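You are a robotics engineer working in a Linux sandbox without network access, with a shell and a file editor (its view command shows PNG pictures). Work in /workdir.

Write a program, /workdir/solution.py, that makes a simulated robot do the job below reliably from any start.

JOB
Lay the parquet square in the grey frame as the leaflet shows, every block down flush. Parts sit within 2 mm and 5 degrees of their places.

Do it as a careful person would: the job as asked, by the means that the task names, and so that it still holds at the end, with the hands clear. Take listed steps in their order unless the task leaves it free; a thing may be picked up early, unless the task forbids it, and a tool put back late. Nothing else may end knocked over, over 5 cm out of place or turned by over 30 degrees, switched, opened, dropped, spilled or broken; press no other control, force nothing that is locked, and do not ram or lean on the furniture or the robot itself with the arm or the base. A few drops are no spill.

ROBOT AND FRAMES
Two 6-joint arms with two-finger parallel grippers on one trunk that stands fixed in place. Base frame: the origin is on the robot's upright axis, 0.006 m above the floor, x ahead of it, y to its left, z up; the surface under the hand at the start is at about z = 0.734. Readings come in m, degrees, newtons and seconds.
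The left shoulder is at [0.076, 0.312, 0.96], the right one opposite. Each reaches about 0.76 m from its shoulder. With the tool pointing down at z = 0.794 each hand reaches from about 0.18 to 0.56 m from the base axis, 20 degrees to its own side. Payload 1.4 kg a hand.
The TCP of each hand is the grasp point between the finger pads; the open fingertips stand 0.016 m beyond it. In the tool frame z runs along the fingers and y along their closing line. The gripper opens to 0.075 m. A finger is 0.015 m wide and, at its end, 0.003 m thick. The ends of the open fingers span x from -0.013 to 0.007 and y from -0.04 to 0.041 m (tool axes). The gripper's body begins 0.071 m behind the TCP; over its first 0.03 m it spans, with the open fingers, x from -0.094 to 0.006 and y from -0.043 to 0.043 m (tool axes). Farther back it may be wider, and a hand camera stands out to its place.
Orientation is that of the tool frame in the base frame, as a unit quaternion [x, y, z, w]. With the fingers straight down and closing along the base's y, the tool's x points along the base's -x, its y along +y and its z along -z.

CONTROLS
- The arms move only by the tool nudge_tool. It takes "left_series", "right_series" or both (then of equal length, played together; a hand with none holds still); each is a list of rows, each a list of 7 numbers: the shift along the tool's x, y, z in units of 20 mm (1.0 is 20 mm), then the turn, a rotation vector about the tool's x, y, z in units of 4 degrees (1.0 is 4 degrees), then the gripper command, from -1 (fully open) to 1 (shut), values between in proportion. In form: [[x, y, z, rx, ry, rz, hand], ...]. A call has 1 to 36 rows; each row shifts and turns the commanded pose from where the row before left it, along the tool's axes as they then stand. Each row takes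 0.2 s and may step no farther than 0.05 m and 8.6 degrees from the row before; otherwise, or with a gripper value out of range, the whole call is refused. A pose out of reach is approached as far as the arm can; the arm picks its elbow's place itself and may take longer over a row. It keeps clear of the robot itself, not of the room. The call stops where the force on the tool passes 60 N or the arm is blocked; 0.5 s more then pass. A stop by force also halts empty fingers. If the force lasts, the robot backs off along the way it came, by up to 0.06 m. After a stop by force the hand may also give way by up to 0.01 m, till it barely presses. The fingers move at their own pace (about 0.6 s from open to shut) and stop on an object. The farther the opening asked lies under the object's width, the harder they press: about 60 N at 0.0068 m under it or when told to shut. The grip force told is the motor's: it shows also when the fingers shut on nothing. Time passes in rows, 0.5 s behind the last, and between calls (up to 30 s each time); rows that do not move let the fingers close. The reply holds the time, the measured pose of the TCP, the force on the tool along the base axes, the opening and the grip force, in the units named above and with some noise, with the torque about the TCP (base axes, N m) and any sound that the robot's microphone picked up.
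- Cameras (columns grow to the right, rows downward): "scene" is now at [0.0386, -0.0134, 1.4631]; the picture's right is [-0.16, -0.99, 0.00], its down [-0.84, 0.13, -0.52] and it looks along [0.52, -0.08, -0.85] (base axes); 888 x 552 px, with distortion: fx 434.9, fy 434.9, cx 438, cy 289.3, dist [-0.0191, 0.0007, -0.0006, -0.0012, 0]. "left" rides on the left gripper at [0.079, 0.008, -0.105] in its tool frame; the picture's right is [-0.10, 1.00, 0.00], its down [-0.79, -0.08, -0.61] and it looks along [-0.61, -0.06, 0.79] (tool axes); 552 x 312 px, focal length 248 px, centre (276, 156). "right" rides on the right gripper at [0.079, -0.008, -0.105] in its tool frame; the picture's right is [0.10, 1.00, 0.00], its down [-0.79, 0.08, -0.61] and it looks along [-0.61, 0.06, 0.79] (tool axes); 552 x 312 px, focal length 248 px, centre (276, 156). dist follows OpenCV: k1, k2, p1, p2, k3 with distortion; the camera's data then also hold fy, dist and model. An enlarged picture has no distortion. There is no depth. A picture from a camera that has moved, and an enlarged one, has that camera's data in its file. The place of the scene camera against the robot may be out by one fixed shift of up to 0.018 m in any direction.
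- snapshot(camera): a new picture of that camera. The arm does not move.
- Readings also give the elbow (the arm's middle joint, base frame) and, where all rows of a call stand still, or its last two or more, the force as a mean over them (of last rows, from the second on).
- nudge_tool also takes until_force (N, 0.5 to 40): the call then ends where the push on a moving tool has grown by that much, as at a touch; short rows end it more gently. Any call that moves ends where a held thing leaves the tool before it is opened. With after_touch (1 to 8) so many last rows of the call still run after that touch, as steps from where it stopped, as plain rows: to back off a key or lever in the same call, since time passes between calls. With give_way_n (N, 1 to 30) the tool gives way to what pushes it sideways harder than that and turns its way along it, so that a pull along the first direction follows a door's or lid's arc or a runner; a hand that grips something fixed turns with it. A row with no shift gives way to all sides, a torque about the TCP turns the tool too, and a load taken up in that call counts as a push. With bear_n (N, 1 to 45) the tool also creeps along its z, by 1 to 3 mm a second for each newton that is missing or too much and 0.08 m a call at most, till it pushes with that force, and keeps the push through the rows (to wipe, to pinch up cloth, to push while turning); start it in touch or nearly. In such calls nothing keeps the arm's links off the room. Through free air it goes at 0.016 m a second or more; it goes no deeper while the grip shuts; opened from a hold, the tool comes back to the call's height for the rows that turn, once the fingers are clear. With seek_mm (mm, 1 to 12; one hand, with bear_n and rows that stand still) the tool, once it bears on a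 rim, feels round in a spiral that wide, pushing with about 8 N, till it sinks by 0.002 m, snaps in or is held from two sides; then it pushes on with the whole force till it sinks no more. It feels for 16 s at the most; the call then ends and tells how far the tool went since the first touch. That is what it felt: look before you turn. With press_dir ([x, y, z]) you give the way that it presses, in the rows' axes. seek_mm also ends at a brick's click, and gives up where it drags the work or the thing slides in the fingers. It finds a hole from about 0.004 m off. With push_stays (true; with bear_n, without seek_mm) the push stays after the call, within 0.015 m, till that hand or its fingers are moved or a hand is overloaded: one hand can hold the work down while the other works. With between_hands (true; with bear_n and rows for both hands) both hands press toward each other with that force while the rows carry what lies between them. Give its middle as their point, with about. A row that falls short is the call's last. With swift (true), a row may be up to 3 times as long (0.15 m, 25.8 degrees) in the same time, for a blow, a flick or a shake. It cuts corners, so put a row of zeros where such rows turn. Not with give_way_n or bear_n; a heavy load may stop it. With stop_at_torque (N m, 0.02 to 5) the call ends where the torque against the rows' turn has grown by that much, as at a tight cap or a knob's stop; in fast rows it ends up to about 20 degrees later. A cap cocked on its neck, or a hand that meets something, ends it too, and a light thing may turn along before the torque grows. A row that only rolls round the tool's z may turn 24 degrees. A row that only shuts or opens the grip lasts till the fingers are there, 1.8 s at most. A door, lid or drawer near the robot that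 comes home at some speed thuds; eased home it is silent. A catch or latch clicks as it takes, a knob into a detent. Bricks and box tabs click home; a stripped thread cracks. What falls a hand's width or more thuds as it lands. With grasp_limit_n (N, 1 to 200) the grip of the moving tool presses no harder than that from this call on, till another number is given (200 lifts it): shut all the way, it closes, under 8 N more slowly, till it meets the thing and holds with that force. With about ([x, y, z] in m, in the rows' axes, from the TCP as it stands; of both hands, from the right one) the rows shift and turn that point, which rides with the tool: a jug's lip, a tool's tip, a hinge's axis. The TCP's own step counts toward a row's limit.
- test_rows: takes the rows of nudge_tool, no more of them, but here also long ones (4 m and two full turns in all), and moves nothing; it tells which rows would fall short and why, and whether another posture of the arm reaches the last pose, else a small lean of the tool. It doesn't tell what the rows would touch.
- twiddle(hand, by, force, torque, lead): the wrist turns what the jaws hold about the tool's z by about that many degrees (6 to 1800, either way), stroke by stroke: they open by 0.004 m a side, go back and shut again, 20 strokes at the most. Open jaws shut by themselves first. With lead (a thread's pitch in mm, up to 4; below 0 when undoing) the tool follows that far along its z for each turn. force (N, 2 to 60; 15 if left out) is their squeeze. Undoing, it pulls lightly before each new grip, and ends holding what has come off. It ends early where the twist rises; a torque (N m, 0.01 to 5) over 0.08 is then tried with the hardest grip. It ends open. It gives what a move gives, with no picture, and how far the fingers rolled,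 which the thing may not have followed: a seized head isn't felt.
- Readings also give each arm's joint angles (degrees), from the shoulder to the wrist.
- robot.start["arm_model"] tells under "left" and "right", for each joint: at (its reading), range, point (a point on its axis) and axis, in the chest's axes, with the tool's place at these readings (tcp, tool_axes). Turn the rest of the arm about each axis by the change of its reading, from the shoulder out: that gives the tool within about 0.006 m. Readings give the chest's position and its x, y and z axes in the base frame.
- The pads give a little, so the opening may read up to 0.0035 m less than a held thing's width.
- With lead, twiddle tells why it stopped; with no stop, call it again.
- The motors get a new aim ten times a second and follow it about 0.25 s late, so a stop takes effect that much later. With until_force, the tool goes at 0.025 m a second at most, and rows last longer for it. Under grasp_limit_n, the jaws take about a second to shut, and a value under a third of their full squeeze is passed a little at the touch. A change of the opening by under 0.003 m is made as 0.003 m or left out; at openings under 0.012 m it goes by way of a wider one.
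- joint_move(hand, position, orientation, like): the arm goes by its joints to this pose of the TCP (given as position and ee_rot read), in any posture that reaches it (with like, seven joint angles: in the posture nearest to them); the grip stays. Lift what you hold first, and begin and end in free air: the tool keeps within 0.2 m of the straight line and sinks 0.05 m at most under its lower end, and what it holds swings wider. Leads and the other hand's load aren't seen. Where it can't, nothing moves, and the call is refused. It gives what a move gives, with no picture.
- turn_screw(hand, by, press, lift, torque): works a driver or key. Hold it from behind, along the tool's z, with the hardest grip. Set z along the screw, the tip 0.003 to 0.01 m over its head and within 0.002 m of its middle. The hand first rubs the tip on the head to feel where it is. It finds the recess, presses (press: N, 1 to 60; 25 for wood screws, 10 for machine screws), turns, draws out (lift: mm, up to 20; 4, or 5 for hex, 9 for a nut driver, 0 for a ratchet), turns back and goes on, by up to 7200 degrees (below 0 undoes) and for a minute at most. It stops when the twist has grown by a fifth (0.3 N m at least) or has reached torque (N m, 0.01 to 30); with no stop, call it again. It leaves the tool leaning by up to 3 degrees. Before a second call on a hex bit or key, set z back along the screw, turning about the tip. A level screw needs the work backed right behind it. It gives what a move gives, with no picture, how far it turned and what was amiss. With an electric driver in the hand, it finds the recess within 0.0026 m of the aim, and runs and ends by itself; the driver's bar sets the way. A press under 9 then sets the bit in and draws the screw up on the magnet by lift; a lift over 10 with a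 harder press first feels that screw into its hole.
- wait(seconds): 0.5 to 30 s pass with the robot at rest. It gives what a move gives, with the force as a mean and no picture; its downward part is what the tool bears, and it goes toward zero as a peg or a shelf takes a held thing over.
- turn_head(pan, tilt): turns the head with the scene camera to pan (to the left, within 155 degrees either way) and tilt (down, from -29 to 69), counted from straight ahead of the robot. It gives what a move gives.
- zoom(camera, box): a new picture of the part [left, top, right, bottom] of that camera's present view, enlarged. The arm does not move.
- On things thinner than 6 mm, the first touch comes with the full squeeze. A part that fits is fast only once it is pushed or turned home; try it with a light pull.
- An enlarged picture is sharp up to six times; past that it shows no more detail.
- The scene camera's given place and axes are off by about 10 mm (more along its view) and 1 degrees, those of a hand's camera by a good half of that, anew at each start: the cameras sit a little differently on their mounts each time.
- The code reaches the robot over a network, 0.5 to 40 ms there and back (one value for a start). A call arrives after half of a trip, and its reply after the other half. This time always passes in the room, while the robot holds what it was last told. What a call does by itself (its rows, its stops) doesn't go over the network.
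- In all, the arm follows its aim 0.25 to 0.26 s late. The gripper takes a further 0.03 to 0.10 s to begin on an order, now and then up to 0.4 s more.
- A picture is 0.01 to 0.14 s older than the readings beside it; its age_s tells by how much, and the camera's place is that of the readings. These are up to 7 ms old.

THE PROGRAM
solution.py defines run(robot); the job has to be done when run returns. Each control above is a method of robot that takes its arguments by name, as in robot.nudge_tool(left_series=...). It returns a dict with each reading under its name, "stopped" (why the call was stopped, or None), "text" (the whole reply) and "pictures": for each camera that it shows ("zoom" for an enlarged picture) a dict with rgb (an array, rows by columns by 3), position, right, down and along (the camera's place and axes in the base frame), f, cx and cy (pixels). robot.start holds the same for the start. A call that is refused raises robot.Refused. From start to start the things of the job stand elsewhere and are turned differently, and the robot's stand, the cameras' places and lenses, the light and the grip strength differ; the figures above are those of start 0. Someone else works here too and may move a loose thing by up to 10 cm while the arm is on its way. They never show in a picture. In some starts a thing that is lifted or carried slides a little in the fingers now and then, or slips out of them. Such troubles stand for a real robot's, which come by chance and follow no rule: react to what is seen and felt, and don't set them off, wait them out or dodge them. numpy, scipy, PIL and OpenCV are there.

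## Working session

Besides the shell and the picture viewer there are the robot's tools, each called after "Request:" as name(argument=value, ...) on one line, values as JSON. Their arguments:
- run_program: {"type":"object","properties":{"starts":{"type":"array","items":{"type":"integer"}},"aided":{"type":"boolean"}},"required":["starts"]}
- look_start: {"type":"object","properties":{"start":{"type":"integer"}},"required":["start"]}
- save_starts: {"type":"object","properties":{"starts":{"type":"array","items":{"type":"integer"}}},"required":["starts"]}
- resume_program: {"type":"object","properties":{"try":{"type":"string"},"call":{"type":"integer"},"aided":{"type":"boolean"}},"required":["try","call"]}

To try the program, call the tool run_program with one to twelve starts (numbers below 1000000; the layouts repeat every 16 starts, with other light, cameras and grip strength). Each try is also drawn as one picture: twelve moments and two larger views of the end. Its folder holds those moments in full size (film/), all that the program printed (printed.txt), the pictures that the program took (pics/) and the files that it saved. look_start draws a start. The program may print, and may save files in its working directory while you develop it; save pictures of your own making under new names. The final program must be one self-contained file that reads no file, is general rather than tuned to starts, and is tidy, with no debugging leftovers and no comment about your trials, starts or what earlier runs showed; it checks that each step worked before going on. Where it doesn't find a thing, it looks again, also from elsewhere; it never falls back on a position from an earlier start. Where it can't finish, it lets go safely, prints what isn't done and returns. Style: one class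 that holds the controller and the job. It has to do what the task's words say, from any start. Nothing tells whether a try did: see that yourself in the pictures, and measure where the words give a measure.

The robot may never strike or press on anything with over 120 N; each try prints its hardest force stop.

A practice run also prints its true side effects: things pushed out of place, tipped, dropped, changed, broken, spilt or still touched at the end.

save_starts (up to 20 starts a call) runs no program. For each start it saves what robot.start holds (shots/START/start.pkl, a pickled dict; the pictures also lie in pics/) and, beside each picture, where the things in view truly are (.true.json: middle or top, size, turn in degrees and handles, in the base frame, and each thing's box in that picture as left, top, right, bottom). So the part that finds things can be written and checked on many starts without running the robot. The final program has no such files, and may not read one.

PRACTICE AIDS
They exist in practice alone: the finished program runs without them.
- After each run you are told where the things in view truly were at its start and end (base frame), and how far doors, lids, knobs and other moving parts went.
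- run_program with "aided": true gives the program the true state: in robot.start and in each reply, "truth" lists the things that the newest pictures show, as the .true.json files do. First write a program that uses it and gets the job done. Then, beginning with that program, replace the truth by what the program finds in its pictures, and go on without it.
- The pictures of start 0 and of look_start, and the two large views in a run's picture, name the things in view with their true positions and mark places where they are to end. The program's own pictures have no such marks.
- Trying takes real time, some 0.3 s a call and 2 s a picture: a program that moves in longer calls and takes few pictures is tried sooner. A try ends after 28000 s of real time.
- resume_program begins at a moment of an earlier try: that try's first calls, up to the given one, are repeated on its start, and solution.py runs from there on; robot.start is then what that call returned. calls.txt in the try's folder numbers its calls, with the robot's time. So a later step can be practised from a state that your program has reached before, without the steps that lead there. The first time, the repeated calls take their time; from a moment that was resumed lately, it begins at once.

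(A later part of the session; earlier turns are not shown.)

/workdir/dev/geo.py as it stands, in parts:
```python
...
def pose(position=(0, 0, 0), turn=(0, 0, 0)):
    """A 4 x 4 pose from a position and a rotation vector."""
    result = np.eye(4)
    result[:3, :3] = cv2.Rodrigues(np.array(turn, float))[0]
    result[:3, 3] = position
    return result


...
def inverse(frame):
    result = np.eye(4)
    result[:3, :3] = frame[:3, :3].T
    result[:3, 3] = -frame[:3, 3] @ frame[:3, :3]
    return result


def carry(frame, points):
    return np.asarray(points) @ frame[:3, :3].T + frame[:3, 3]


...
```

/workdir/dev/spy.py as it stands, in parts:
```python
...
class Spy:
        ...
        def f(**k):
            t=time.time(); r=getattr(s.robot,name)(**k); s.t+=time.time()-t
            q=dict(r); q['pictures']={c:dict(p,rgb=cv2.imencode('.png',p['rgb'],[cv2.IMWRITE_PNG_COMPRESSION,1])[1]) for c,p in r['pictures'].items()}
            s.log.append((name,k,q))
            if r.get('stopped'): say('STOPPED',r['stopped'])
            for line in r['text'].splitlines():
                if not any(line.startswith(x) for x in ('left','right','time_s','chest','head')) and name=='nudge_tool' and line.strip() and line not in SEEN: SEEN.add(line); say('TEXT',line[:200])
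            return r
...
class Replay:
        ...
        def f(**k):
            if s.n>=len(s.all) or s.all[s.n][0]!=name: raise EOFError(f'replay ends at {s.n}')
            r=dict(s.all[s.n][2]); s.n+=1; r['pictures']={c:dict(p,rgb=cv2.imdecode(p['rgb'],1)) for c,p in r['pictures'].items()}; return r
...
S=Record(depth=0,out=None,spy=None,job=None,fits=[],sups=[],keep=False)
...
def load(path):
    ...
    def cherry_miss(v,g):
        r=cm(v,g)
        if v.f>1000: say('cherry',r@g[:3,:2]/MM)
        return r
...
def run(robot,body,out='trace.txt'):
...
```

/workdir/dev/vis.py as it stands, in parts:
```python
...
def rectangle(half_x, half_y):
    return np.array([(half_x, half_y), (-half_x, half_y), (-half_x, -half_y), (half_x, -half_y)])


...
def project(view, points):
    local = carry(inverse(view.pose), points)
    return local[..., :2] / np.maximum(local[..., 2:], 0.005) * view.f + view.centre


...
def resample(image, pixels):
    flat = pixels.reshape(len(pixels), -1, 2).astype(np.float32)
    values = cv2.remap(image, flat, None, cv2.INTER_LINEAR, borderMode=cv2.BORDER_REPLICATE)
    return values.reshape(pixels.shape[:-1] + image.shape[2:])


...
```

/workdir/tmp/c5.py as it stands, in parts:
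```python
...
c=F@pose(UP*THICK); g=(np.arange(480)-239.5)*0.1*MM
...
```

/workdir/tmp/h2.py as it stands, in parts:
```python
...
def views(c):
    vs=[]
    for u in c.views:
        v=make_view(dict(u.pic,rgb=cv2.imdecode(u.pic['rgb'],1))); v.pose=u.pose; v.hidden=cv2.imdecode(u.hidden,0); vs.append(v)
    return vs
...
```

```bash
cd /workdir; awk '$1>=490 && $1<=516' runs/035_start45/trace.txt | cut -c1-230; echo; awk '$1>=398 && $1<=462' runs/035_start50/trace.txt | cut -c1-200
```

```text
 490   drive 40 miss [-1.   0.6 -7.8  0.2 -0.  -0.2] F [-0.  1. -0.] gap 49.8 
 491   refresh cherry True 1.00 n17 moved [ 1.  -0.8  0.  -0.   0.   0.1] slot[ 1.  -0.8  0.  -0.   0.   0.1]
 491   refresh maple True 1.00 n24 moved [-0.1 -0.3  0.   0.  -0.  -0. ] slot[ 0.9  0.6  0.   0.  -0.  -0.1]
 491   refresh maple True 1.00 n32 moved [-0.1  0.2  0.   0.  -0.  -0.1] slot[-1.3  1.   0.   0.  -0.  -0.3]
 491   refresh maple True 1.00 n32 moved [-0.1  0.2 -0.   0.   0.  -0.3] slot[ 1.4  1.2 -0.   0.   0.   0.2]
 491   refresh walnut True 1.00 n34 moved [-0.  -0.1 -0.   0.  -0.  -0. ] slot[-0.2 -0.3 -0.   0.   0.  -0.1]
 491   refresh maple True 1.00 n24 moved [ 1.3  0.5  0.  -0.  -0.   0.1] slot[ 0.8  1.7  0.  -0.   0.  -0.1]
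 491   refresh walnut True 1.00/1.00/1.00 n34 moved [-0.  -0.  -0.  -0.   0.   0.1] slot[ 1.2  0.1 -0.   0.   0.  -0.1]
 491   refresh walnut True 1.00/1.00/0.97 n36 moved [-0.1 -0.1 -0.  -0.  -0.   0.2] slot[-1.1  0.1 -0.   0.  -0.  -0.2]
 491   refresh walnut True 1.00/0.97/1.00 n34 moved [ 0.  0. -0. -0. -0.  0.] slot[ 0.1  2.3  0.  -0.1 -0.   0.1]
 491   refresh oak True 1.00 n55 moved [-0.  0. -0.  0. -0. -0.] slot[ 0.1  0.3  0.  -0.   0.  -0. ]
 491   refresh oak True 1.00 n55 moved [ 0.  0.  0.  0.  0. -0.] slot[-0.4  0.6  0.   0.   0.  -0.1]
 491   refresh oak True 1.00 n55 moved [ 0. -0. -0. -0.  0.  0.] slot[ 0.6  0.5 -0.  -0.   0.  -0. ]
 491   refresh oak True 1.00 n54 moved [ 0.  0. -0. -0. -0.  0.] slot[ 0.   0.8 -0.1 -0.1 -0.   0. ]
 492 cherry [ 1.5 -1.6]
 492 centre {arm=right block=cherry<1.0 -0.8 19.0 y0.1 t0.0> start=<0.2 -4.3 41.4 y-102.6 t18.0> way=[-0. -0. -1.] lead=0.005 stroke=[-0.  0. -0.] cost=0.6815}
 492   travel right <0.2 -4.3 63.4 y-102.6 t18.0>
 494     drive 48 miss [-1.1  0.1 -0.5 -0.2  0.   0.1] F [-3. -2.  0.] gap 74.9 
 495   look right sup 1.00 n95 [ 0.07 -0.15  0.05  0.01  0.    0.02]
 496   drive 13 miss [-0.1  0.2  1.9  0.  -0.3  0.1] F [1. 1. 1.] gap 0.0 
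 497   drive 2 miss [-0.   0.1  5.5 -0.2 -0.1  0. ] F [-0. -1.  4.] gap 0.0 
 498   look right sup 0.98 n111 [-0.07  0.1   0.12  0.04  0.01  0.03]
 499   drive 2 miss [-1.4 -1.2 -7.3 -0.6  0.4 -0.1] F [ 2.  2. -0.] gap 0.0 
 499 survey
 501   drive 42 miss [-0.3  0.6 -3.   0.  -0.2 -0. ] F [-0. -2.  1.] gap 0.0 
 502   refresh cherry True 1.00 n17 moved [ 0.2 -0.1 -0.  -0.   0.   0. ] slot[ 1.2 -0.9 -0.  -0.   0.   0.1]
 502   refresh maple True 1.00 n24 moved [-0. -0.  0.  0.  0.  0.] slot[ 0.9  0.6  0.   0.  -0.  -0.1]
 502   refresh maple True 1.00 n32 moved [-0.  0. -0.  0. -0. -0.] slot[-1.4  1.   0.   0.  -0.  -0.3]
 502   refresh maple True 1.00 n32 moved [-0.   0.  -0.   0.  -0.  -0.1] slot[ 1.4  1.2 -0.   0.   0.   0.1]
 502   refresh walnut True 1.00 n34 moved [-0.  -0.1 -0.   0.   0.   0. ] slot[-0.2 -0.4 -0.   0.   0.  -0.1]
 502   refresh maple True 1.00 n24 moved [ 0.3  0.1  0.  -0.  -0.   0.1] slot[ 1.   1.8  0.  -0.   0.   0. ]
 502   refresh walnut True 1.00/1.00/1.00 n34 moved [-0.  0. -0. -0.  0.  0.] slot[ 1.2  0.1 -0.   0.   0.  -0.1]
 502   refresh walnut True 1.00/1.00/1.00 n34 moved [-0.1 -0.  -0.  -0.  -0.   0. ] slot[-1.1  0.1 -0.   0.  -0.  -0.2]
 502   refresh walnut True 1.00/1.00/1.00 n34 moved [-0.  -1.  -0.  -0.  -0.   0.8] slot[ 0.1  1.4 -0.  -0.1 -0.   0.9]
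 502   refresh oak True 1.00 n55 moved [-0. -0. -0.  0. -0. -0.] slot[ 0.   0.3  0.  -0.   0.  -0. ]
 502   refresh oak True 1.00 n55 moved [ 0. -0.  0.  0.  0.  0.] slot[-0.4  0.6  0.   0.   0.  -0.1]
 502   refresh oak True 1.00 n55 moved [ 0. -0. -0. -0.  0.  0.] slot[ 0.6  0.5 -0.  -0.   0.  -0. ]
 502   refresh oak True 1.00 n54 moved [-0.  0. -0. -0. -0. -0.] slot[ 0.   0.8 -0.1 -0.1 -0.   0. ]
 503 cherry [ 1.5 -1.6]
 503 centre {arm=right block=cherry<1.2 -0.9 19.0 y0.1 t0.0> start=<0.5 -4.4 41.4 y-102.6 t18.0> way=[-0. -0. -1.] lead=0.005 stroke=[-0.  0. -0.] cost=0.6819}
 503   travel right <0.5 -4.4 63.4 y-102.6 t18.0>
 505     drive 48 miss [-1.2 -0.3  3.1  0.1 -0.3 -0. ] F [ 0. -1.  1.] gap 74.9 
 506   look right sup 1.00 n98 [ 0.07 -0.15 -0.12 -0.02 -0.   -0.  ]
 507   drive 13 miss [ 0.9  0.  -0.1 -0.2  0.   0.3] F [0. 1. 1.] gap 0.0 
 508   drive 2 miss [ 1.  -0.1  5.2 -0.2  0.   0.3] F [-0. -1.  4.] gap 0.0 
 509   look right sup 0.98 n111 [ 0.02  0.21  0.34  0.02 -0.04  0.02]
 510   drive 2 miss [-0.8 -1.4 -9.  -0.7  0.7  0.1] F [ 0.  0. -2.] gap 0.0 
 510 survey
 512   drive 42 miss [ 2.2 -1.  -1.6 -0.1 -0.2  0. ] F [-0. -2. -0.] gap 0.0 
 513   refresh cherry True 1.00 n17 moved [-0.  0. -0. -0.  0.  0.] slot[ 1.2 -0.9 -0.  -0.   0.   0.1]
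 513   refresh maple True 1.00 n24 moved [-0.  0.  0.  0. -0. -0.] slot[ 0.9  0.6  0.   0.  -0.  -0.1]
 513   refresh maple True 1.00 n32 moved [-0. -0. -0.  0. -0. -0.] slot[-1.4  1.   0.   0.  -0.  -0.3]
 513   refresh maple True 1.00 n32 moved [-0.  -0.  -0.   0.  -0.  -0.1] slot[ 1.4  1.2 -0.   0.   0.   0. ]
 513   refresh walnut True 1.00 n34 moved [ 0.   0.1 -0.   0.  -0.  -0. ] slot[-0.2 -0.3 -0.   0.   0.  -0.1]
 513   refresh maple True 1.00 n24 moved [ 0.   0.  -0.  -0.  -0.   0.1] slot[ 1.1  1.8  0.  -0.   0.   0.1]
 513   refresh walnut True 1.00/1.00/1.00 n34 moved [ 0. -0. -0. -0.  0. -0.] slot[ 1.2  0.1 -0.   0.   0.  -0.1]
 513   refresh walnut True 1.00/1.00/1.00 n34 moved [-0.1 -0.  -0.  -0.  -0.   0. ] slot[-1.2  0.1 -0.   0.  -0.  -0.2]
 513   refresh walnut True 1.00/1.00/1.00 n34 moved [-0.  -0.1 -0.  -0.  -0.   0.3] slot[ 0.1  1.3 -0.  -0.1 -0.   1.3]
 513   refresh oak True 1.00 n55 moved [ 0.  0. -0.  0. -0.  0.] slot[ 0.1  0.3  0.  -0.   0.  -0. ]
 513   refresh oak True 1.00 n55 moved [-0. -0.  0.  0.  0. -0.] slot[-0.4  0.6  0.   0.   0.  -0.1]
 513   refresh oak True 1.00 n55 moved [ 0.  0. -0. -0.  0.  0.] slot[ 0.6  0.5 -0.  -0.   0.  -0. ]
 513   refresh oak True 1.00 n54 moved [-0.  0. -0. -0. -0.  0.] slot[ 0.   0.8 -0.1 -0.1 -0.   0. ]
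 514 cherry [ 1.5 -1.6]
 514 centre {arm=right block=cherry<1.2 -0.9 19.0 y0.1 t0.0> start=<0.5 -4.4 41.4 y-102.6 t18.0> way=[-0. -0. -1.] lead=0.005 stroke=[-0.  0. -0.] cost=0.6819}
 514   travel right <0.5 -4.4 63.4 y-102.6 t18.0>
 516     drive 48 miss [ 1.9  0.2 -2.5 -0.1 -0.1  0.1] F [ 0. -1.  1.] gap 74.9 

 398   drive 37 miss [ 0.7 -0.2 -2.3 -0.3 -0.5 -0.1] F [0. 1. 0.] gap 49.6 
 399   refresh cherry True 1.00 n24 moved [ 0.5 -1.1 -0.   0.   0.  -0.1] slot[ 0.9 -1.1 -0.   0.   0.   0.3]
 399   refresh maple True 1.00 n31 moved [ 0.   0.4 -0.   0.  -0.  -0.1] slot[-0.1  0.2 -0.   0.   0.   0.3]
 399   refresh maple True 1.00 n34 moved [-0.1  0.1 -0.   0.  -0.  -0.1] slot[ 1.3  1.4  0.   0.  -0.   0.1]
 399   refresh maple True 1.00 n36 moved [-0.   0.  -0.   0.  -0.  -0.1] slot[ 0.   1.1 -0.   0.  -0.  -0.1]
 399   refresh maple True 1.00 n26 moved [ 0.   0.2  0.  -0.   0.  -0.1] slot[ 0.9  1.4  0.  -0.   0.   0.1]
 399   refresh walnut True 1.00 n38 moved [-0.  0. -0.  0. -0. -0.] slot[-0.8  0.2 -0.   0.  -0.  -0.2]
 399   refresh walnut True 1.00/1.00/1.00 n36 moved [ 0.  -0.1 -0.   0.  -0.  -0.1] slot[-0.2 -1.  -0.   0.   0.   0. ]
 399   refresh walnut True 1.00 n36 moved [-0. -0. -0. -0.  0. -0.] slot[ 1.3  0.6 -0.   0.   0.  -0.6]
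 399   refresh walnut True 1.00 n36 moved [ 0.   0.  -0.   0.  -0.   0.1] slot[-0.5 -0.1 -0.  -0.  -0.  -0. ]
 399   refresh oak True 1.00 n61 moved [-0.  0. -0.  0.  0. -0.] slot[ 0.5 -0.3  0.  -0.  -0.   0.1]
 399   refresh oak True 1.00 n59 moved [ 0.  0. -0. -0.  0. -0.] slot[ 0.9  0.7  0.  -0.1  0.1  0. ]
 399   refresh oak True 1.00 n59 moved [ 0.  0. -0. -0.  0. -0.] slot[0.2 0.5 0.  0.  0.  0. ]
 399   refresh oak True 1.00 n57 moved [-0.  0. -0. -0.  0. -0.] slot[-0.4  0.8  0.  -0.   0.   0. ]
 400 cherry [ 1.3 -1.5]
 400 centre {arm=left block=cherry<0.9 -1.1 19.0 y0.3 t0.0> start=<0.9 -2.6 40.0 y90.0 t0.0> way=[-0. -0. -1.] lead=0.005 stroke=[-0.  0. -0.] cost=0.6362}
 400   travel left <0.9 -2.6 62.0 y90.0 t0.0>
 402     drive 43 miss [-0.2  0.3 -0.8 -0.1 -0.2 -0.1] F [ 0. -0.  1.] gap 74.8 
 403   look left sup 1.00 n85 [-0.43 -0.14  0.21 -0.02  0.09 -0.02]
 404   drive 13 miss [-0.3  0.8  0.2 -0.   0.3  0.3] F [1. 0. 1.] gap 0.0 
 405   drive 2 miss [-0.4  0.8  5.1 -0.   0.1  0.2] F [-0. -1.  3.] gap 0.0 
 406   look left sup 1.00 n94 [ 0.04 -0.06  0.08 -0.   -0.01 -0.04]
 407   drive 1 miss [ 0.2  0.4  5.3 -0.1  0.   0.2] F [ 0. -0.  2.] gap 0.0 
 408   look left sup 1.00 n93 [ 0.04  0.09 -0.18  0.01  0.   -0.01]
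 409   drive 1 miss [ 1.   0.1  5.3 -0.1  0.1  0.2] F [ 2. -0.  3.] gap 0.0 
 410   look left sup 1.00 n93 [-0.05  0.02 -0.03 -0.    0.01 -0.  ]
 411   drive 1 miss [ 1.1 -0.3  5.3 -0.2 -0.1  0.2] F [ 1. -1.  4.] gap 0.0 
 412   look left sup 1.00 n94 [-0.13 -0.14 -0.09  0.    0.02 -0.02]
 413   drive 1 miss [ 1.7 -0.6  5.2 -0.2 -0.1  0.2] F [ 3. -0.  3.] gap 0.0 
 414   look left sup 1.00 n94 [ 0.07 -0.    0.07  0.01 -0.01 -0.01]
 415   drive 1 miss [ 2.1 -0.8  5.4 -0.3 -0.5  0.2] F [ 2. -1.  3.] gap 0.0 
 416   look left sup 1.00 n93 [ 0.04 -0.02 -0.06 -0.   -0.   -0.  ]
 417   drive 1 miss [ 2.2 -1.5  5.3 -0.3 -0.5  0.2] F [ 1. -1.  4.] gap 0.0 
 418   look left sup 1.00 n93 [ 0.02 -0.03  0.05 -0.01 -0.   -0.  ]
 419   drive 1 miss [ 2.8 -1.6  5.3 -0.4 -0.6  0.2] F [ 2. -1.  3.] gap 0.0 
 420   look left sup 1.00 n94 [-0.   -0.05 -0.01 -0.   -0.   -0.  ]
 421   drive 1 miss [ 3.  -2.3  5.3 -0.4 -0.6  0.2] F [ 2. -0.  3.] gap 0.0 
 422   look left sup 1.00 n94 [ 0.   -0.02 -0.01  0.   -0.   -0.  ]
 423   drive 1 miss [ 3.  -2.9  5.4 -0.5 -0.7  0.2] F [ 2. -2.  3.] gap 0.0 
 424   look left sup 1.00 n94 [ 0.06 -0.04 -0.01  0.   -0.01 -0.  ]
 425   drive 1 miss [ 3.6 -3.1  5.3 -0.4 -0.8  0.2] F [ 2. -2.  4.] gap 0.0 
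 426   look left sup 1.00 n94 [ 0.04 -0.03  0.05 -0.02 -0.01  0.  ]
 427   drive 1 miss [ 4.1 -3.2  5.5 -0.5 -1.2  0.2] F [ 1. -1.  4.] gap 0.0 
 428   look left sup 1.00 n95 [-0.06 -0.03 -0.08 -0.01  0.02 -0.  ]
 429   drive 1 miss [ 4.8 -3.5  5.3 -0.5 -1.2  0.2] F [ 1. -1.  2.] gap 0.0 
 430   look left sup 1.00 n95 [ 0.01 -0.02  0.06 -0.01  0.   -0.  ]
 431   drive 1 miss [ 5.2 -3.7  5.4 -0.7 -1.3  0.2] F [ 3. -1.  3.] gap 0.0 
 432   look left sup 1.00 n94 [ 0.14  0.04 -0.04  0.   -0.02 -0.  ]
 433   drive 1 miss [ 5.8 -4.   5.4 -0.7 -1.3  0.2] F [ 0. -1.  3.] gap 0.0 
 434   look left sup 1.00 n94 [ 0.03  0.01 -0.02  0.    0.   -0.  ]
 435   drive 1 miss [ 6.3 -4.   5.4 -0.8 -1.5  0.2] F [ 2. -2.  3.] gap 0.0 
 436   look left sup 1.00 n96 [ 0.17 -0.07  0.05 -0.01 -0.04 -0.  ]
 437   drive 1 miss [ 6.8 -4.3  5.5 -0.9 -1.8  0.2] F [ 2. -1.  4.] gap 0.0 
 438   look left sup 1.00 n96 [-0.05 -0.01 -0.09 -0.    0.02 -0.  ]
 439   drive 1 miss [ 7.3 -4.4  5.4 -0.9 -1.8  0.2] F [ 2. -1.  1.] gap 0.0 
 440   look left sup 1.00 n96 [ 0.02 -0.02  0.08 -0.01 -0.   -0.02]
 441   drive 2 miss [-2.6  0.3 -3.8  0.   0.6  0.3] F [-1.  0. -2.] gap 0.0 
 441 survey
 443   drive 37 miss [ 0.6 -0.5 -0.1 -0.  -0.3 -0.2] F [-0.  1.  0.] gap 0.0 
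 444   refresh cherry True 1.00 n24 moved [-0.   0.2 -0.   0.   0.  -0.1] slot[ 0.9 -0.9 -0.   0.   0.   0.2]
 444   refresh maple True 1.00 n31 moved [ 0.  0. -0.  0.  0. -0.] slot[-0.1  0.2 -0.   0.   0.   0.2]
 444   refresh maple True 1.00 n34 moved [-0.  0. -0.  0. -0. -0.] slot[ 1.3  1.4  0.   0.  -0.   0.1]
 444   refresh maple True 1.00 n36 moved [-0. -0. -0.  0. -0.  0.] slot[ 0.   1.  -0.   0.  -0.  -0.1]
 444   refresh maple True 1.00 n26 moved [-0.  -0.  -0.   0.   0.  -0.1] slot[ 0.9  1.4  0.  -0.   0.  -0. ]
 444   refresh walnut True 1.00 n38 moved [-0.1 -0.  -0.   0.  -0.   0. ] slot[-0.9  0.2 -0.   0.  -0.  -0.2]
 444   refresh walnut True 1.00/1.00/1.00 n36 moved [ 0. -0. -0.  0. -0. -0.] slot[-0.2 -1.  -0.   0.   0.   0. ]
 444   refresh walnut True 1.00 n36 moved [-0.  0. -0. -0.  0. -0.] slot[ 1.2  0.6 -0.   0.   0.  -0.6]
 444   refresh walnut True 1.00 n36 moved [ 0.  0. -0.  0. -0.  0.] slot[-0.5 -0.1 -0.  -0.  -0.  -0. ]
 444   refresh oak True 1.00 n61 moved [ 0. -0. -0.  0.  0.  0.] slot[ 0.5 -0.3  0.  -0.  -0.   0.1]
 444   refresh oak True 1.00 n59 moved [ 0.  0. -0. -0.  0. -0.] slot[ 0.9  0.7  0.  -0.1  0.1  0. ]
 444   refresh oak True 1.00 n59 moved [-0. -0. -0. -0.  0. -0.] slot[0.2 0.5 0.  0.  0.  0. ]
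 444   refresh oak True 1.00 n57 moved [-0.  0. -0. -0.  0. -0.] slot[-0.4  0.8  0.  -0.   0.   0. ]
 445 cherry [ 1.2 -1.3]
 445 centre {arm=left block=cherry<0.9 -0.9 19.0 y0.2 t0.0> start=<0.9 -2.4 40.0 y90.0 t0.0> way=[-0. -0. -1.] lead=0.005 stroke=[-0.  0. -0.] cost=0.6356}
 445   travel left <0.9 -2.4 62.0 y90.0 t0.0>
 447     drive 43 miss [-0.6  0.6 -1.9 -0.   0.3  0.2] F [1. 1. 1.] gap 75.1 
 448   look left sup 1.00 n87 [-0.32  0.38 -0.14  0.07  0.08  0.04]
 449   drive 13 miss [ 0.8 -0.3  0.4 -0.2 -0.3  0. ] F [0. 0. 0.] gap 0.0 
 450   drive 2 miss [ 0.1  0.1  4.8 -0.2 -0.3  0. ] F [0. 0. 4.] gap 0.0 
 451   look left sup 1.00 n94 [ 0.09 -0.09  0.38 -0.03 -0.03 -0.  ]
 452   drive 1 miss [ 0.4 -0.9  5.2 -0.2 -0.5 -0.1] F [ 2. -1.  2.] gap 0.0 
 453   look left sup 1.00 n94 [-0.41  0.21 -0.38  0.02  0.11  0.01]
 454   drive 1 miss [ 0.4 -1.3  4.8 -0.3 -0.4  0. ] F [ 0. -1.  3.] gap 0.0 
 455   look left sup 1.00 n94 [ 0.1  -0.12  0.21 -0.01 -0.03 -0.02]
 456   drive 2 miss [-2.5  0.1 -2.4  0.   0.2  0. ] F [ 0. -1. -1.] gap 0.0 
 456 survey
 458   drive 37 miss [ 1.6  1.7 -1.9 -0.2 -0.5 -0.3] F [0. 1. 1.] gap 0.0 
 459   refresh cherry True 1.00 n24 moved [ 0.   0.  -0.   0.   0.  -0.1] slot[ 1.  -0.9 -0.   0.   0.   0.2]
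 459   refresh maple True 1.00 n31 moved [ 0.  0. -0.  0.  0. -0.] slot[-0.1  0.2 -0.   0.   0.   0.2]
 459   refresh maple True 1.00 n34 moved [-0.  0. -0.  0. -0. -0.] slot[ 1.3  1.4 -0.   0.  -0.   0. ]
 459   refresh maple True 1.00 n36 moved [-0. -0. -0.  0. -0.  0.] slot[ 0.   1.  -0.   0.  -0.  -0.1]
 459   refresh maple True 1.00 n26 moved [ 0.  0. -0.  0.  0. -0.] slot[ 0.9  1.4  0.  -0.   0.  -0. ]
 459   refresh walnut True 1.00 n38 moved [ 0.  0. -0.  0. -0. -0.] slot[-0.8  0.2 -0.   0.  -0.  -0.2]
 459   refresh walnut True 1.00/1.00/1.00 n36 moved [-0. -0. -0.  0.  0. -0.] slot[-0.2 -1.  -0.   0.   0.   0. ]
 459   refresh walnut True 1.00 n36 moved [ 0. -0. -0. -0.  0. -0.] slot[ 1.2  0.6 -0.   0.   0.  -0.6]
 459   refresh walnut True 1.00 n36 moved [-0. -0. -0.  0. -0.  0.] slot[-0.5 -0.1 -0.  -0.  -0.   0. ]
 459   refresh oak True 1.00 n61 moved [-0. -0. -0.  0.  0. -0.] slot[ 0.5 -0.3  0.  -0.  -0.   0.1]
 459   refresh oak True 1.00 n59 moved [ 0. -0. -0. -0.  0.  0.] slot[ 0.9  0.7  0.  -0.1  0.1  0. ]
 459   refresh oak True 1.00 n59 moved [-0.  0. -0. -0.  0. -0.] slot[0.2 0.5 0.  0.  0.  0. ]
 459   refresh oak True 1.00 n57 moved [-0.  0. -0. -0.  0.  0.] slot[-0.4  0.8  0.  -0.   0.   0. ]
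 460 cherry [ 1.2 -1.3]
 460 centre {arm=left block=cherry<1.0 -0.9 19.0 y0.2 t0.0> start=<1.0 -2.4 40.0 y90.0 t0.0> way=[-0. -0. -1.] lead=0.005 stroke=[-0.  0. -0.] cost=0.635}
 460   travel left <1.0 -2.4 62.0 y90.0 t0.0>
 462     drive 43 miss [ 0.3  0.3  0.5 -0.1 -0.2  0.2] F [-1. -0.  1.] gap 75.1 
```

```bash
cd /workdir; cat tmp/c5.py; cat > tmp/c6.py <<'E'
import sys; sys.path.insert(0,'dev')
from spy import *
from job import *
ims=[]
for s,ns in ((45,(495,498,509,520)),(50,(403,406,420,440,451,455)),(42,range(409,450)),(48,range(401,440))):
    D,F,get=load(f'runs/035_start{s}'); have=[f.n for f in F if f.what=='look']
    for n in ns:
        if n not in have: continue
        r=get(n,'look'); v=r.views[0]; c=[b for b in r.blocks if b.kind=='cherry'][0]; g=c.goal
        m=cherry_miss(v,g); print(s,n,(m@g[:3,:2]/MM).round(1),'cam',(carry(inverse(g),v.pose[:3,3])/MM).round())
        if s in(45,50):
            u=np.linspace(-.03,.03,360); P=np.stack(np.meshgrid(u,-u,[-CHAMFER]),-1)[:,:,0]
            im=resample(v.image,project(v,carry(g,P))).astype(np.uint8).copy()
            cv2.rectangle(im,(66,66),(293,293),(0,255,0),1); cv2.putText(im,f'{s} {n}',(5,20),0,.6,(0,0,255),2); ims.append(im)
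    del D
ims+= [0*ims[0]]*(-len(ims)%4)
cv2.imwrite('tmp/c6.png',np.vstack([np.hstack(ims[k:k+4]) for k in range(0,len(ims),4)])[...,::-1])
E
python3 tmp/c6.py
```

```text
import sys,pickle; sys.path.insert(0,'dev')
from job import *
V,F,B=pickle.load(open('runs/032_start38/views.pkl','rb')); ims=[]
c=F@pose(UP*THICK); g=(np.arange(480)-239.5)*0.1*MM
pts=carry(c,np.stack(np.meshgrid(-g,-g,[0],indexing='ij'),-1)[:,:,0])
for k,v in enumerate(V):
    im=resample(v.image,project(v,pts)).astype(float); red=(im[...,0]-im[...,1])/(im[...,0]+30)*(im[...,0]>90)
    cols=np.flatnonzero(red[180:300].mean(0)>.2); rows=np.flatnonzero(red[:,180:300].mean(1)>.2)
    print(k,'far edge %.1f  y %.2f width %.1f'%((239.5-rows[0])/10-18.85,(239.5-(cols[0]+cols[-1])/2)/10,len(cols)/10))
    if k in (4,9,12,14): ims.append(im.astype(np.uint8))
cv2.imwrite('tmp/z.png',np.vstack([np.hstack(ims[:2]),np.hstack(ims[2:4])])[...,::-1])
45 495 [ 1.7 -2.5] cam [ -19. -105.  120.]
45 498 [1.8 0.9] cam [ -19. -105.   94.]
45 509 [1.7 0.8] cam [ -17. -105.   94.]
45 520 [1.7 0.8] cam [ -20. -106.   94.]
50 403 [-0.2 -1.2] cam [  6.  80. 147.]
50 406 [ 1.5 -1.2] cam [  6.  80. 121.]
50 420 [-0.1 -1.2] cam [  5.  81. 120.]
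50 440 [-0.2 -0.9] cam [  3.  83. 119.]
50 451 [-0.1 -1. ] cam [  6.  80. 120.]
50 455 [-0.2 -0.9] cam [  6.  80. 120.]
42 411 [ 1.1 -2.2] cam [-78. -38. 152.]
42 414 [ 1.6 -2. ] cam [-78. -37. 128.]
42 416 [ 1.4 -2. ] cam [-78. -36. 127.]
42 418 [ 1.5 -2. ] cam [-79. -36. 127.]
42 420 [ 1.5 -1.9] cam [-79. -35. 127.]
42 422 [ 1.6 -2. ] cam [-79. -35. 127.]
42 424 [ 1.5 -2.1] cam [-79. -35. 127.]
42 426 [ 1.3 -2.2] cam [-80. -35. 127.]
42 428 [ 1.6 -2. ] cam [-79. -35. 127.]
42 430 [ 1.5 -1.9] cam [-80. -34. 127.]
42 432 [ 1.5 -2.1] cam [-80. -35. 127.]
42 434 [ 1.5 -2.1] cam [-80. -35. 127.]
42 436 [ 1.5 -2.1] cam [-81. -34. 127.]
42 438 [1.  0.8] cam [-81. -33. 127.]
42 447 [-0.4 -0.7] cam [ 62. 165. 126.]
48 403 [ 1.4 -2.2] cam [-99. -58. 122.]
48 406 [ 2. -2.] cam [-96. -58. 100.]
48 408 [ 2.1 -1.9] cam [-96. -57. 101.]
48 410 [ 2.1 -1.9] cam [-96. -57. 101.]
48 412 [ 2.1 -1.9] cam [-96. -57. 101.]
48 414 [ 1.9 -1.7] cam [-97. -57. 101.]
48 416 [ 1.9 -1.7] cam [-97. -57. 101.]
48 418 [ 2.  -1.6] cam [-98. -55. 100.]
48 420 [ 2.  -1.6] cam [-98. -55. 100.]
48 422 [ 2.  -1.6] cam [-98. -55. 100.]
48 424 [ 1.8 -1.5] cam [-98. -54.  99.]
48 426 [ 1.9 -1.5] cam [-98. -54.  99.]
48 428 [ 1.9 -1.4] cam [-99. -54.  99.]
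48 430 [1.7 1.1] cam [-99. -53.  99.]
48 439 [ 1.2 -0.8] cam [-87. 144. 121.]
```

View /workdir/tmp/c6.png

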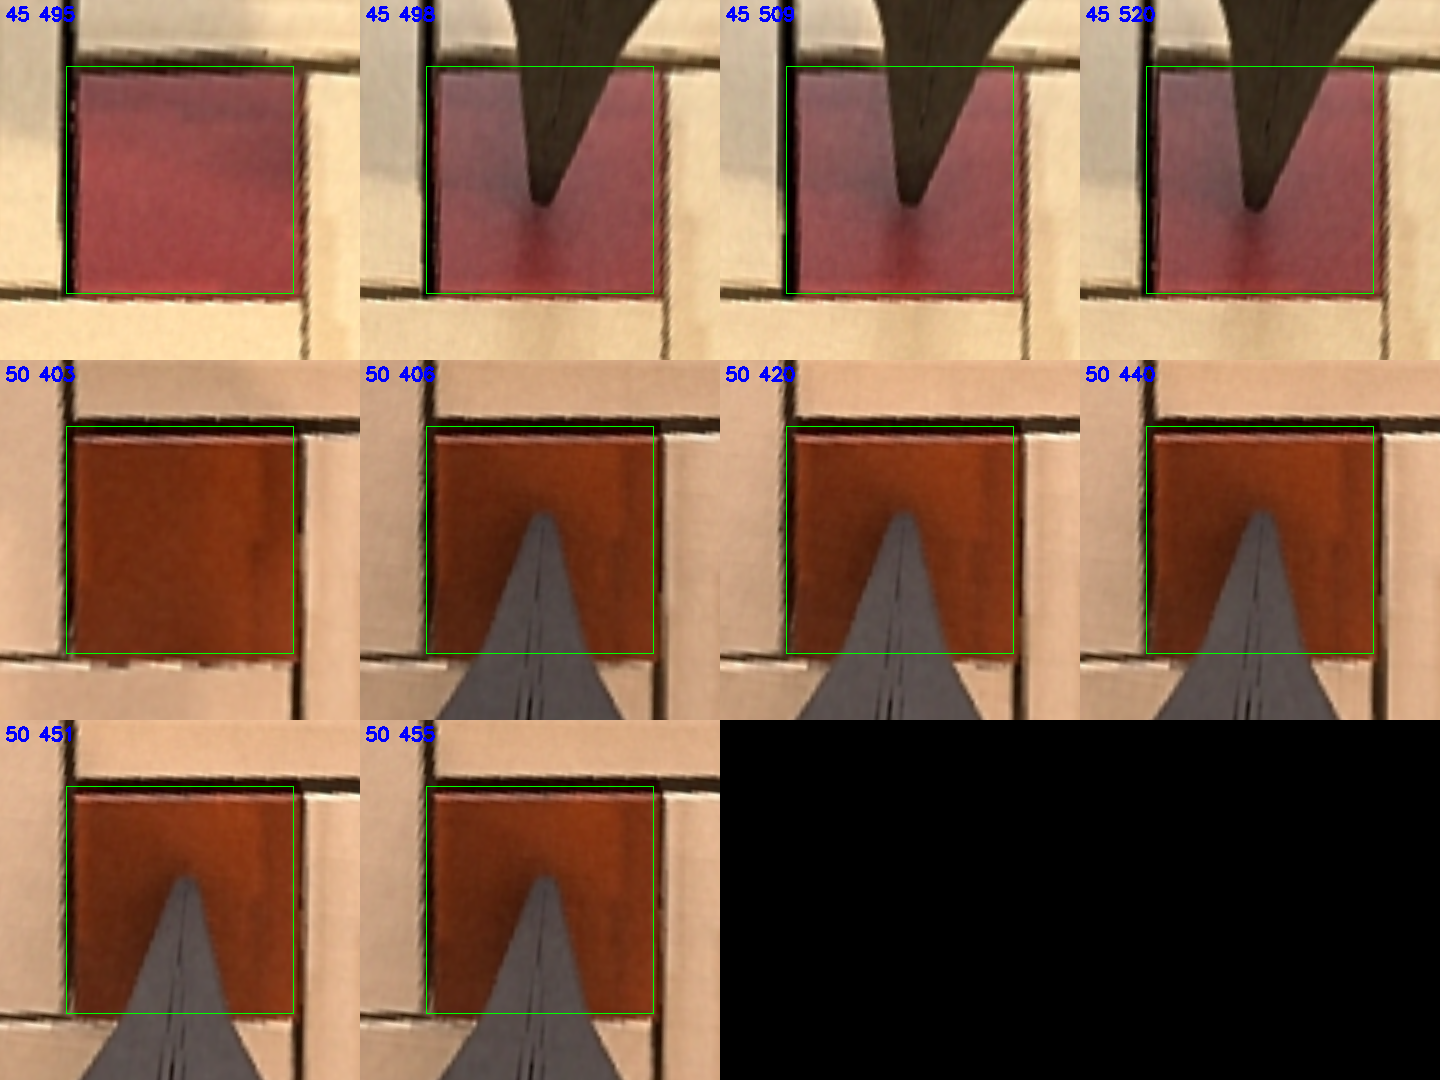

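```bash
cd /workdir; cat > tmp/c7.py <<'E'
import sys; sys.path.insert(0,'dev')
from spy import *
from job import *
for s,ns in ((50,range(406,441)),(50,range(451,456)),(42,range(414,440)),(48,range(406,432))):
    F=pickle.load(open(f'runs/035_start{s}/fits.pkl','rb')); p=None; out=[]
    for f in F:
        if f.what=='look' and f.n in ns:
            g=[b for b in f.blocks if b.kind=='cherry'][0].goal; v=f.views[0]
            if p is None: p=carry(inverse(v.pose),g[:3,3])
            out.append('%.1f,%.1f'%tuple(carry(inverse(g)@v.pose,p)[:2]/MM))
    print(s,' '.join(out))
E
python3 tmp/c7.py; awk '$1>=408 && $1<=440' runs/035_start42/trace.txt | grep drive | cut -c1-200;  awk '$1>=400 && $1<=432' runs/035_start48/trace.txt | grep drive | cut -c1-200
```

```text
50 0.0,-0.0 0.1,-0.0 0.1,-0.0 0.1,0.1 0.0,0.0 0.0,0.1 0.0,0.0 0.1,0.1 0.1,0.0 0.1,0.1 0.0,0.0 -0.0,0.1 -0.0,0.1 -0.1,0.1 -0.1,0.1 0.0,0.2 -0.1,0.1 -0.2,0.3
50 0.0,-0.0 -0.1,-0.1 -0.1,0.1
42 0.0,-0.0 -0.1,0.0 0.0,0.1 -0.0,0.1 0.1,0.0 -0.0,-0.0 -0.3,-0.1 0.1,0.1 -0.0,0.1 -0.0,-0.0 -0.1,-0.1 -0.0,-0.0 -1.2,1.0
48 0.0,0.0 0.0,0.1 0.1,0.1 0.1,0.1 -0.5,0.8 -0.5,0.9 -0.9,2.6 -0.8,2.6 -0.9,2.6 -0.8,2.7 -0.8,2.6 -0.7,2.8 -1.0,3.3
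 410     drive 45 miss [ 2.1  0.3 -0.1  0.3 -0.1  0.1] F [ 1. -0.  0.] gap 74.6 
 412   drive 13 miss [-1.   0.8 -0.4 -0.   0.4 -0.1] F [-0.  0.  1.] gap 0.0 
 413   drive 2 miss [ 0.4  0.3  6.3 -0.1  0.4 -0.1] F [ 1. -0.  3.] gap 0.0 
 415   drive 1 miss [ 0.6 -0.5  6.4 -0.4  0.1 -0.2] F [ 2. -2.  2.] gap 0.0 
 417   drive 1 miss [ 1.3 -0.6  6.1 -0.5 -0.  -0.1] F [ 1. -0.  4.] gap 0.0 
 419   drive 1 miss [ 1.7 -0.8  6.3 -0.6 -0.3 -0.1] F [ 2. -2.  2.] gap 0.0 
 421   drive 1 miss [ 2.4 -1.1  6.3 -0.5 -0.4 -0.1] F [ 2. -1.  3.] gap 0.0 
 423   drive 1 miss [ 2.9 -1.7  6.2 -0.5 -0.4 -0.1] F [ 1. -1.  4.] gap 0.0 
 425   drive 1 miss [ 2.8 -2.9  6.7 -0.7 -0.5 -0.1] F [ 2. -1.  3.] gap 0.0 
 427   drive 1 miss [ 3.6 -2.7  6.4 -0.7 -0.5 -0.1] F [ 1. -0.  4.] gap 0.0 
 429   drive 1 miss [ 4.2 -2.9  6.5 -0.9 -0.8 -0.1] F [ 2. -1.  4.] gap 0.0 
 431   drive 1 miss [ 4.7 -3.3  6.4 -0.8 -0.8 -0.1] F [ 2. -1.  3.] gap 0.0 
 433   drive 1 miss [ 5.1 -3.8  6.5 -0.8 -0.9  0. ] F [ 2. -1.  3.] gap 0.0 
 435   drive 1 miss [ 5.6 -4.1  6.4 -0.9 -1.1  0. ] F [ 2. -0.  1.] gap 0.0 
 437   drive 1 miss [ 4.8 -3.9  6.5 -1.  -0.8  0. ] F [ 2. -1.  2.] gap 0.0 
 439   drive 2 miss [-2.3 -0.5 -1.5 -0.1  0.6 -0.1] F [-0. -1. -1.] gap 0.0 
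 402     drive 47 miss [-5.   0.8 -6.8 -0.1  0.8  0.4] F [-1. -1. -0.] gap 74.9 
 404   drive 13 miss [-1.1 -0.8 -0.1  0.1 -0.   0. ] F [-2. -0.  1.] gap 0.0 
 405   drive 2 miss [-0.   0.5  5.7  0.3 -0.3  0.1] F [2. 0. 2.] gap 0.0 
 407   drive 1 miss [ 0.7  0.2  6.7  0.2 -0.4  0.1] F [ 1.  0. -0.] gap 0.0 
 409   drive 1 miss [ 1.2 -0.4  6.3  0.2 -0.4  0.1] F [-1. -0.  0.] gap 0.0 
 411   drive 1 miss [ 1.7 -0.7  6.4  0.2 -0.4  0.1] F [-0. -0.  1.] gap 0.0 
 413   drive 1 miss [ 1.7 -0.5  6.6  0.1 -0.4  0.2] F [1. 0. 0.] gap 0.0 
 415   drive 1 miss [ 2.2 -1.1  6.6  0.1 -0.4  0.2] F [ 1.  1. -0.] gap 0.0 
 417   drive 1 miss [ 2.5  0.2  6.7  0.2 -0.6 -0.1] F [4. 1. 2.] gap 0.0 
 419   drive 1 miss [ 2.8 -0.2  6.4  0.1 -0.8 -0.1] F [ 1. -0.  3.] gap 0.0 
 421   drive 1 miss [ 3.3 -0.6  6.6  0.1 -0.8 -0.1] F [2. 2. 2.] gap 0.0 
 423   drive 1 miss [ 3.7 -0.8  6.4  0.  -1.  -0.2] F [2. 0. 4.] gap 0.0 
 425   drive 1 miss [ 4.2 -1.3  6.4  0.  -1.  -0.2] F [3. 0. 3.] gap 0.0 
 427   drive 1 miss [ 4.7 -1.7  6.4  0.1 -1.2 -0.2] F [ 1. -0.  1.] gap 0.0 
 429   drive 1 miss [ 5.  -1.6  6.2 -0.  -1.4 -0.2] F [2. 0. 1.] gap 0.0 
 431   drive 2 miss [-1.2 -4.4 -5.9 -0.8  0.3 -0.2] F [ 0. -1. -1.] gap 0.0 
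```

```bash
cd /workdir; cat tmp/sol_c5.py; cat dev/replay.py; grep -l state38 tmp/*.py; head -3 runs/035_start45/calls.txt; sed -n '488,494p' runs/035_start45/calls.txt | cut -c1-150
```

```text
import sys,pickle; sys.path.insert(0,'/workdir/dev')
import spy,job
from job import *
def body(j):
    d=pickle.load(open('/workdir/tmp/state38.pkl','rb')); del d['reading']; vars(j).update(d)
    j.frame.shape=job.FRAME
    for b in j.blocks: b.shape=job.SHAPES[b.kind]
    for b in list(j.blocks):
        j.mislay(b); j.survey()
    c=[b for b in j.blocks if b.kind=='cherry'][0]
    j.poke(j.drags(c,np.array([6,6,0])*MM)[0]); c.pose=c.goal
    j.prepare=lambda:True; j.run()
def run(robot): spy.run(robot,body)
import sys; sys.path.insert(0,'/workdir/dev')
import spy
spy.run(spy.Replay(sys.argv[1]),lambda j:j.run(),sys.argv[1]+'/replay.txt')
tmp/sol_c.py
tmp/sol_c2.py
tmp/sol_c3.py
tmp/sol_c5.py
1 4.8 s nudge_tool
2 11.7 s nudge_tool
3 12.8 s turn_head
488 1237.2 s nudge_tool
489 1245.1 s nudge_tool
490 1247.7 s nudge_tool
491 1247.7 s zoom
492 1248.4 s zoom
493 1257.8 s nudge_tool
494 1262.5 s nudge_tool
```

```bash
cd /workdir; cat > tmp/mkstate.py <<'E'
"""python3 tmp/mkstate.py RUN OUT: job state at the first centrings call"""
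import sys,pickle; sys.path.insert(0,'/workdir/dev')
import spy,job
def body(j):
    def stop(b):
        d={k:v for k,v in vars(j).items() if k not in('robot','reading','centrings')}; d['overview'].maps={}
        pickle.dump(d,open(sys.argv[2],'wb')); raise EOFError(f'{sys.argv[1]} state at {len(spy.S.spy.log)}')
    j.centrings=stop; j.run()
import os; os.makedirs('/tmp/rp',exist_ok=True)
spy.run(spy.Replay(sys.argv[1]),body,'/tmp/rp/'+os.path.basename(sys.argv[2])+'.txt')
E
(for s in 45 42; do python3 tmp/mkstate.py runs/035_start$s tmp/state$s.pkl; done &) ; for s in 50 48; do python3 tmp/mkstate.py runs/035_start$s tmp/state$s.pkl; done; sleep 20; ls -la tmp/state*
```

```text
runs/035_start50 state at 399
runs/035_start45 state at 491
runs/035_start48 state at 399
runs/035_start42 state at 407
-rw-r--r-- 1 agent agent 14181402 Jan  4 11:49 tmp/state.pkl
-rw-r--r-- 1 agent agent      356 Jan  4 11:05 tmp/state.py
-rw-r--r-- 1 agent agent 18073826 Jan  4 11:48 tmp/state19.pkl
-rw-r--r-- 1 agent agent 14181402 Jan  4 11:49 tmp/state38.pkl
-rw-r--r-- 1 agent agent  6392772 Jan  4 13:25 tmp/state42.pkl
-rw-r--r-- 1 agent agent  6392975 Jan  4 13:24 tmp/state45.pkl
-rw-r--r-- 1 agent agent  6393012 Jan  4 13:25 tmp/state48.pkl
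-rw-r--r-- 1 agent agent  6392940 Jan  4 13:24 tmp/state50.pkl
```

```bash
cd /workdir; awk '$1>=221 && $1<=262' runs/035_start41/trace.txt | grep -v "refresh .* True" | cut -c1-220; echo;  awk '$1>=186 && $1<=198' runs/035_start45/trace.txt | cut -c1-220
```

```text
 222   drive 41 miss [-1.3 -0.8 -4.5 -0.1  0.1 -0.2] F [ 0.  0. -0.] gap 0.0 
 223 relay walnut<250.4 418.5 7.2 y106.3 t0.0>
 223   poke {arm=left block=walnut<250.4 418.5 7.2 y106.3 t0.0> start=<240.2 420.0 26.3 y90.2 t41.5> way=[-0. -0. -1.] lead=0.005 stroke=[-0.12 -0.04  0.  ] cost=3.834}
 223     travel left <240.2 420.0 48.3 y90.2 t41.5>
 225       drive 47 miss [ 0.7 -1.6  0.5 -0.3 -0.4 -0.2] F [-0.  1.  0.] gap 74.9 
 226     look left sup 1.00 n15 [-0.06 -0.55 -0.31 -0.07  0.06  0.  ]
 226   -> poke False
 226 relay walnut<250.4 418.5 7.2 y106.3 t0.0>
 226   poke {arm=left block=walnut<250.4 418.5 7.2 y106.3 t0.0> start=<241.5 417.7 28.6 y139.0 t38.0> way=[-0. -0. -1.] lead=0.005 stroke=[-0.12 -0.04  0.  ] cost=4.118}
 226     travel left <241.5 417.7 50.6 y139.0 t38.0>
 227       drive 25 miss [ 0.4  0.6  1.6 -0.2 -0.1  0.3] F [2. 1. 1.] gap 74.9 
 228     look left sup 1.00 n12 [-0.   -0.01 -0.01 -0.    0.    0.  ]
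 228   -> poke False
 228 relay walnut<250.4 418.5 7.2 y106.3 t0.0>
 228   poke {arm=left block=walnut<250.4 418.5 7.2 y106.3 t0.0> start=<243.9 411.7 27.6 y85.6 t31.6> way=[-0. -0. -1.] lead=0.005 stroke=[-0.12 -0.04  0.  ] cost=4.733}
 228     travel left <243.9 411.7 49.6 y85.6 t31.6>
 229       drive 28 miss [-1.2  0.1 -1.9  0.3  0.2 -0.2] F [ 0. -0.  1.] gap 74.9 
 230     look left sup 1.00 n16 [ 3.44 -3.31 -0.85 -0.45 -0.36 -0.59]
 231     drive 13 miss [-0.5  0.3  1.5 -0.1  0.  -0.2] F [-2. -0.  1.] gap 0.0 
 232     drive 36 miss [ 1.8 -0.4 -0.7 -0.3 -0.1  0. ] F [-1.  0. -1.] gap 0.0 
 232 survey
 234   drive 37 miss [ 0.6 -3.1 -3.3 -0.8 -0.2 -0.1] F [-1.  0. -1.] gap 0.0 
 236   refresh walnut False 0.01/0.01/0.04 n4 moved [0. 0. 0. 0. 0. 0.] 
 237   refresh walnut False 0.01/0.01/0.02 n2 moved [0. 0. 0. 0. 0. 0.] 
 237   trace walnut<125.6 382.0 7.2 y106.3 t0.0>
 238     travel left <74.3 416.0 108.8 y146.5 t25.0>
 240       drive 34 miss [ 1.5  0.2  0.8 -0.   0.1 -0.1] F [0. 0. 1.] gap 74.9 
 241     look left sup 0.96 n66 [-3.14  0.5  -0.91 -0.3   0.52  0.25]
 242   drive 26 miss [-0.7 -0.1 -1.9  0.3 -0.3 -0.1] F [1. 2. 1.] gap 74.9 
 248   add_block walnut <244.3 416.8 7.3 y108.8 t0.0>
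 248 relay walnut<244.3 416.8 7.3 y108.8 t0.0>
 248   pick {arm=left block=walnut<244.3 416.8 7.3 y108.8 t0.0> pose=<244.3 416.8 7.3 y-71.2 t0.0> grasp=g[-1,180,0,-25] cost=5.358 gap=0.0327}
 248     travel left <237.6 416.1 34.8 y-71.2 t24.5>
 250       drive 46 miss [-0.6 -0.7  1.9 -0.1  0.1 -0.2] F [0. 0. 1.] gap 74.9 
 251     look left sup 0.76 n16 [ 8.06 -4.94  1.34  0.05 -1.   -0.52]
 251     refresh walnut False 0.71/0.71 n15 moved [0. 0. 0. 0. 0. 0.] 
 251   -> pick False
 251 survey
 253   drive 39 miss [ 2.6 -1.4 -4.2  0.6 -0.6  0.1] F [-0.  1.  1.] gap 74.9 
 254   trace walnut<244.3 416.8 7.3 y-71.2 t0.0>
 255     add_block walnut <244.6 416.7 7.2 y108.8 t0.0> 0
 255 relay walnut<244.6 416.7 7.2 y108.8 t0.0>
 255   pick {arm=left block=walnut<244.6 416.7 7.2 y108.8 t0.0> pose=<244.6 416.7 7.2 y108.8 t0.0> grasp=g[2,180,12,25] cost=5.363 gap=0.0327}
 255     travel left <237.8 416.3 35.9 y103.7 t27.1>
 257       drive 47 miss [ 0.1 -0.8 -0.6 -0.1 -0.   0.2] F [0. 0. 1.] gap 74.9 
 258     look left sup 1.00 n17 [-3.39  2.67 -1.48  0.12  0.61  0.21]
 259     drive 13 miss [-1.7  1.7  1.4  0.2  0.2 -0. ] F [-2. -0.  4.] gap 32.8 
 260     drive 2 miss [ 0.8  2.4  3.7  0.4 -0.3 -0.2] F [-3. -1.  5.] gap 20.3 
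 260   put {arm=left block=walnut<244.7 416.7 7.2 y109.1 t0.0> pose=<-118.1 376.4 7.2 y-90.7 t0.0> grasp={} cost=0.06253 gap=0.0327}
 260     travel left <-118.2 372.6 42.6 y-90.7 t11.8>
 262       drive 50 miss [-0.5 -0.1 -3.1 -0.1  0.3 -0.1] F [0. 0. 1.] gap 19.9 

 186   refresh oak True 1.00 n80 moved [-0.5 -0.1 -0.1  0.  -0.1  0.1] slot[-0.1  0.8 25.3  0.  -0.2 -0.3]
 188   drive 40 miss [  6.5 -11.4  13.1  -4.   -1.4  -0.6] F [-1.  1.  1.] gap 37.2 
 189   look left sup 1.00 n29 [ 0.37 -0.58  0.57 -0.09 -0.1  -0.04]
 190   refresh oak True 1.00 n79 moved [-0.4 -0.   0.4 -0.   0.2  0.1] slot[-12.   -6.7  14.8  -1.7   4.2  -0.6]
 191   drive 12 miss [ 0.2  0.4  0.2 -0.3  0.1  0.2] F [-0. -1.  0.] gap 37.2 
 192   look left sup 1.00 n30 [-0.28  0.22 -0.25  0.08  0.04 -0.03]
 193   refresh oak True 0.96/0.96/0.96 n76 moved [ 0.5  0.  -0.3 -0.  -0.1 -0.1] slot[ 1.3  0.4 23.8  0.1  0.1  0. ]
 195   drive 47 miss [  5.9 -12.5  15.3  -4.2  -1.7  -0.9] F [3. 0. 0.] gap 37.2 
 196   look left sup 1.00 n27 [ 0.65  0.34  0.22 -0.04  0.01  0.17]
 197   refresh oak True 1.00 n79 moved [ 0.2  0.   0.2 -0.3  0.3 -0. ] slot[-11.7  -6.1  14.4  -2.1   4.4  -0.8]
 197 -> lay False
 197 put_away left
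 197   put {arm=left block=oak<-88.9 -11.7 33.4 y89.2 t4.9> pose=<-57.2 274.8 7.2 y56.0 t0.0> grasp={} cost=2.512 gap=0.0517}
 197     travel left <-33.5 310.1 36.4 y-123.5 t22.7>
 198       drive 34 miss [ 5.9 -5.1 -5.  -0.5 -1.1 -0.7] F [-1. -0. -1.] gap 37.2 
```

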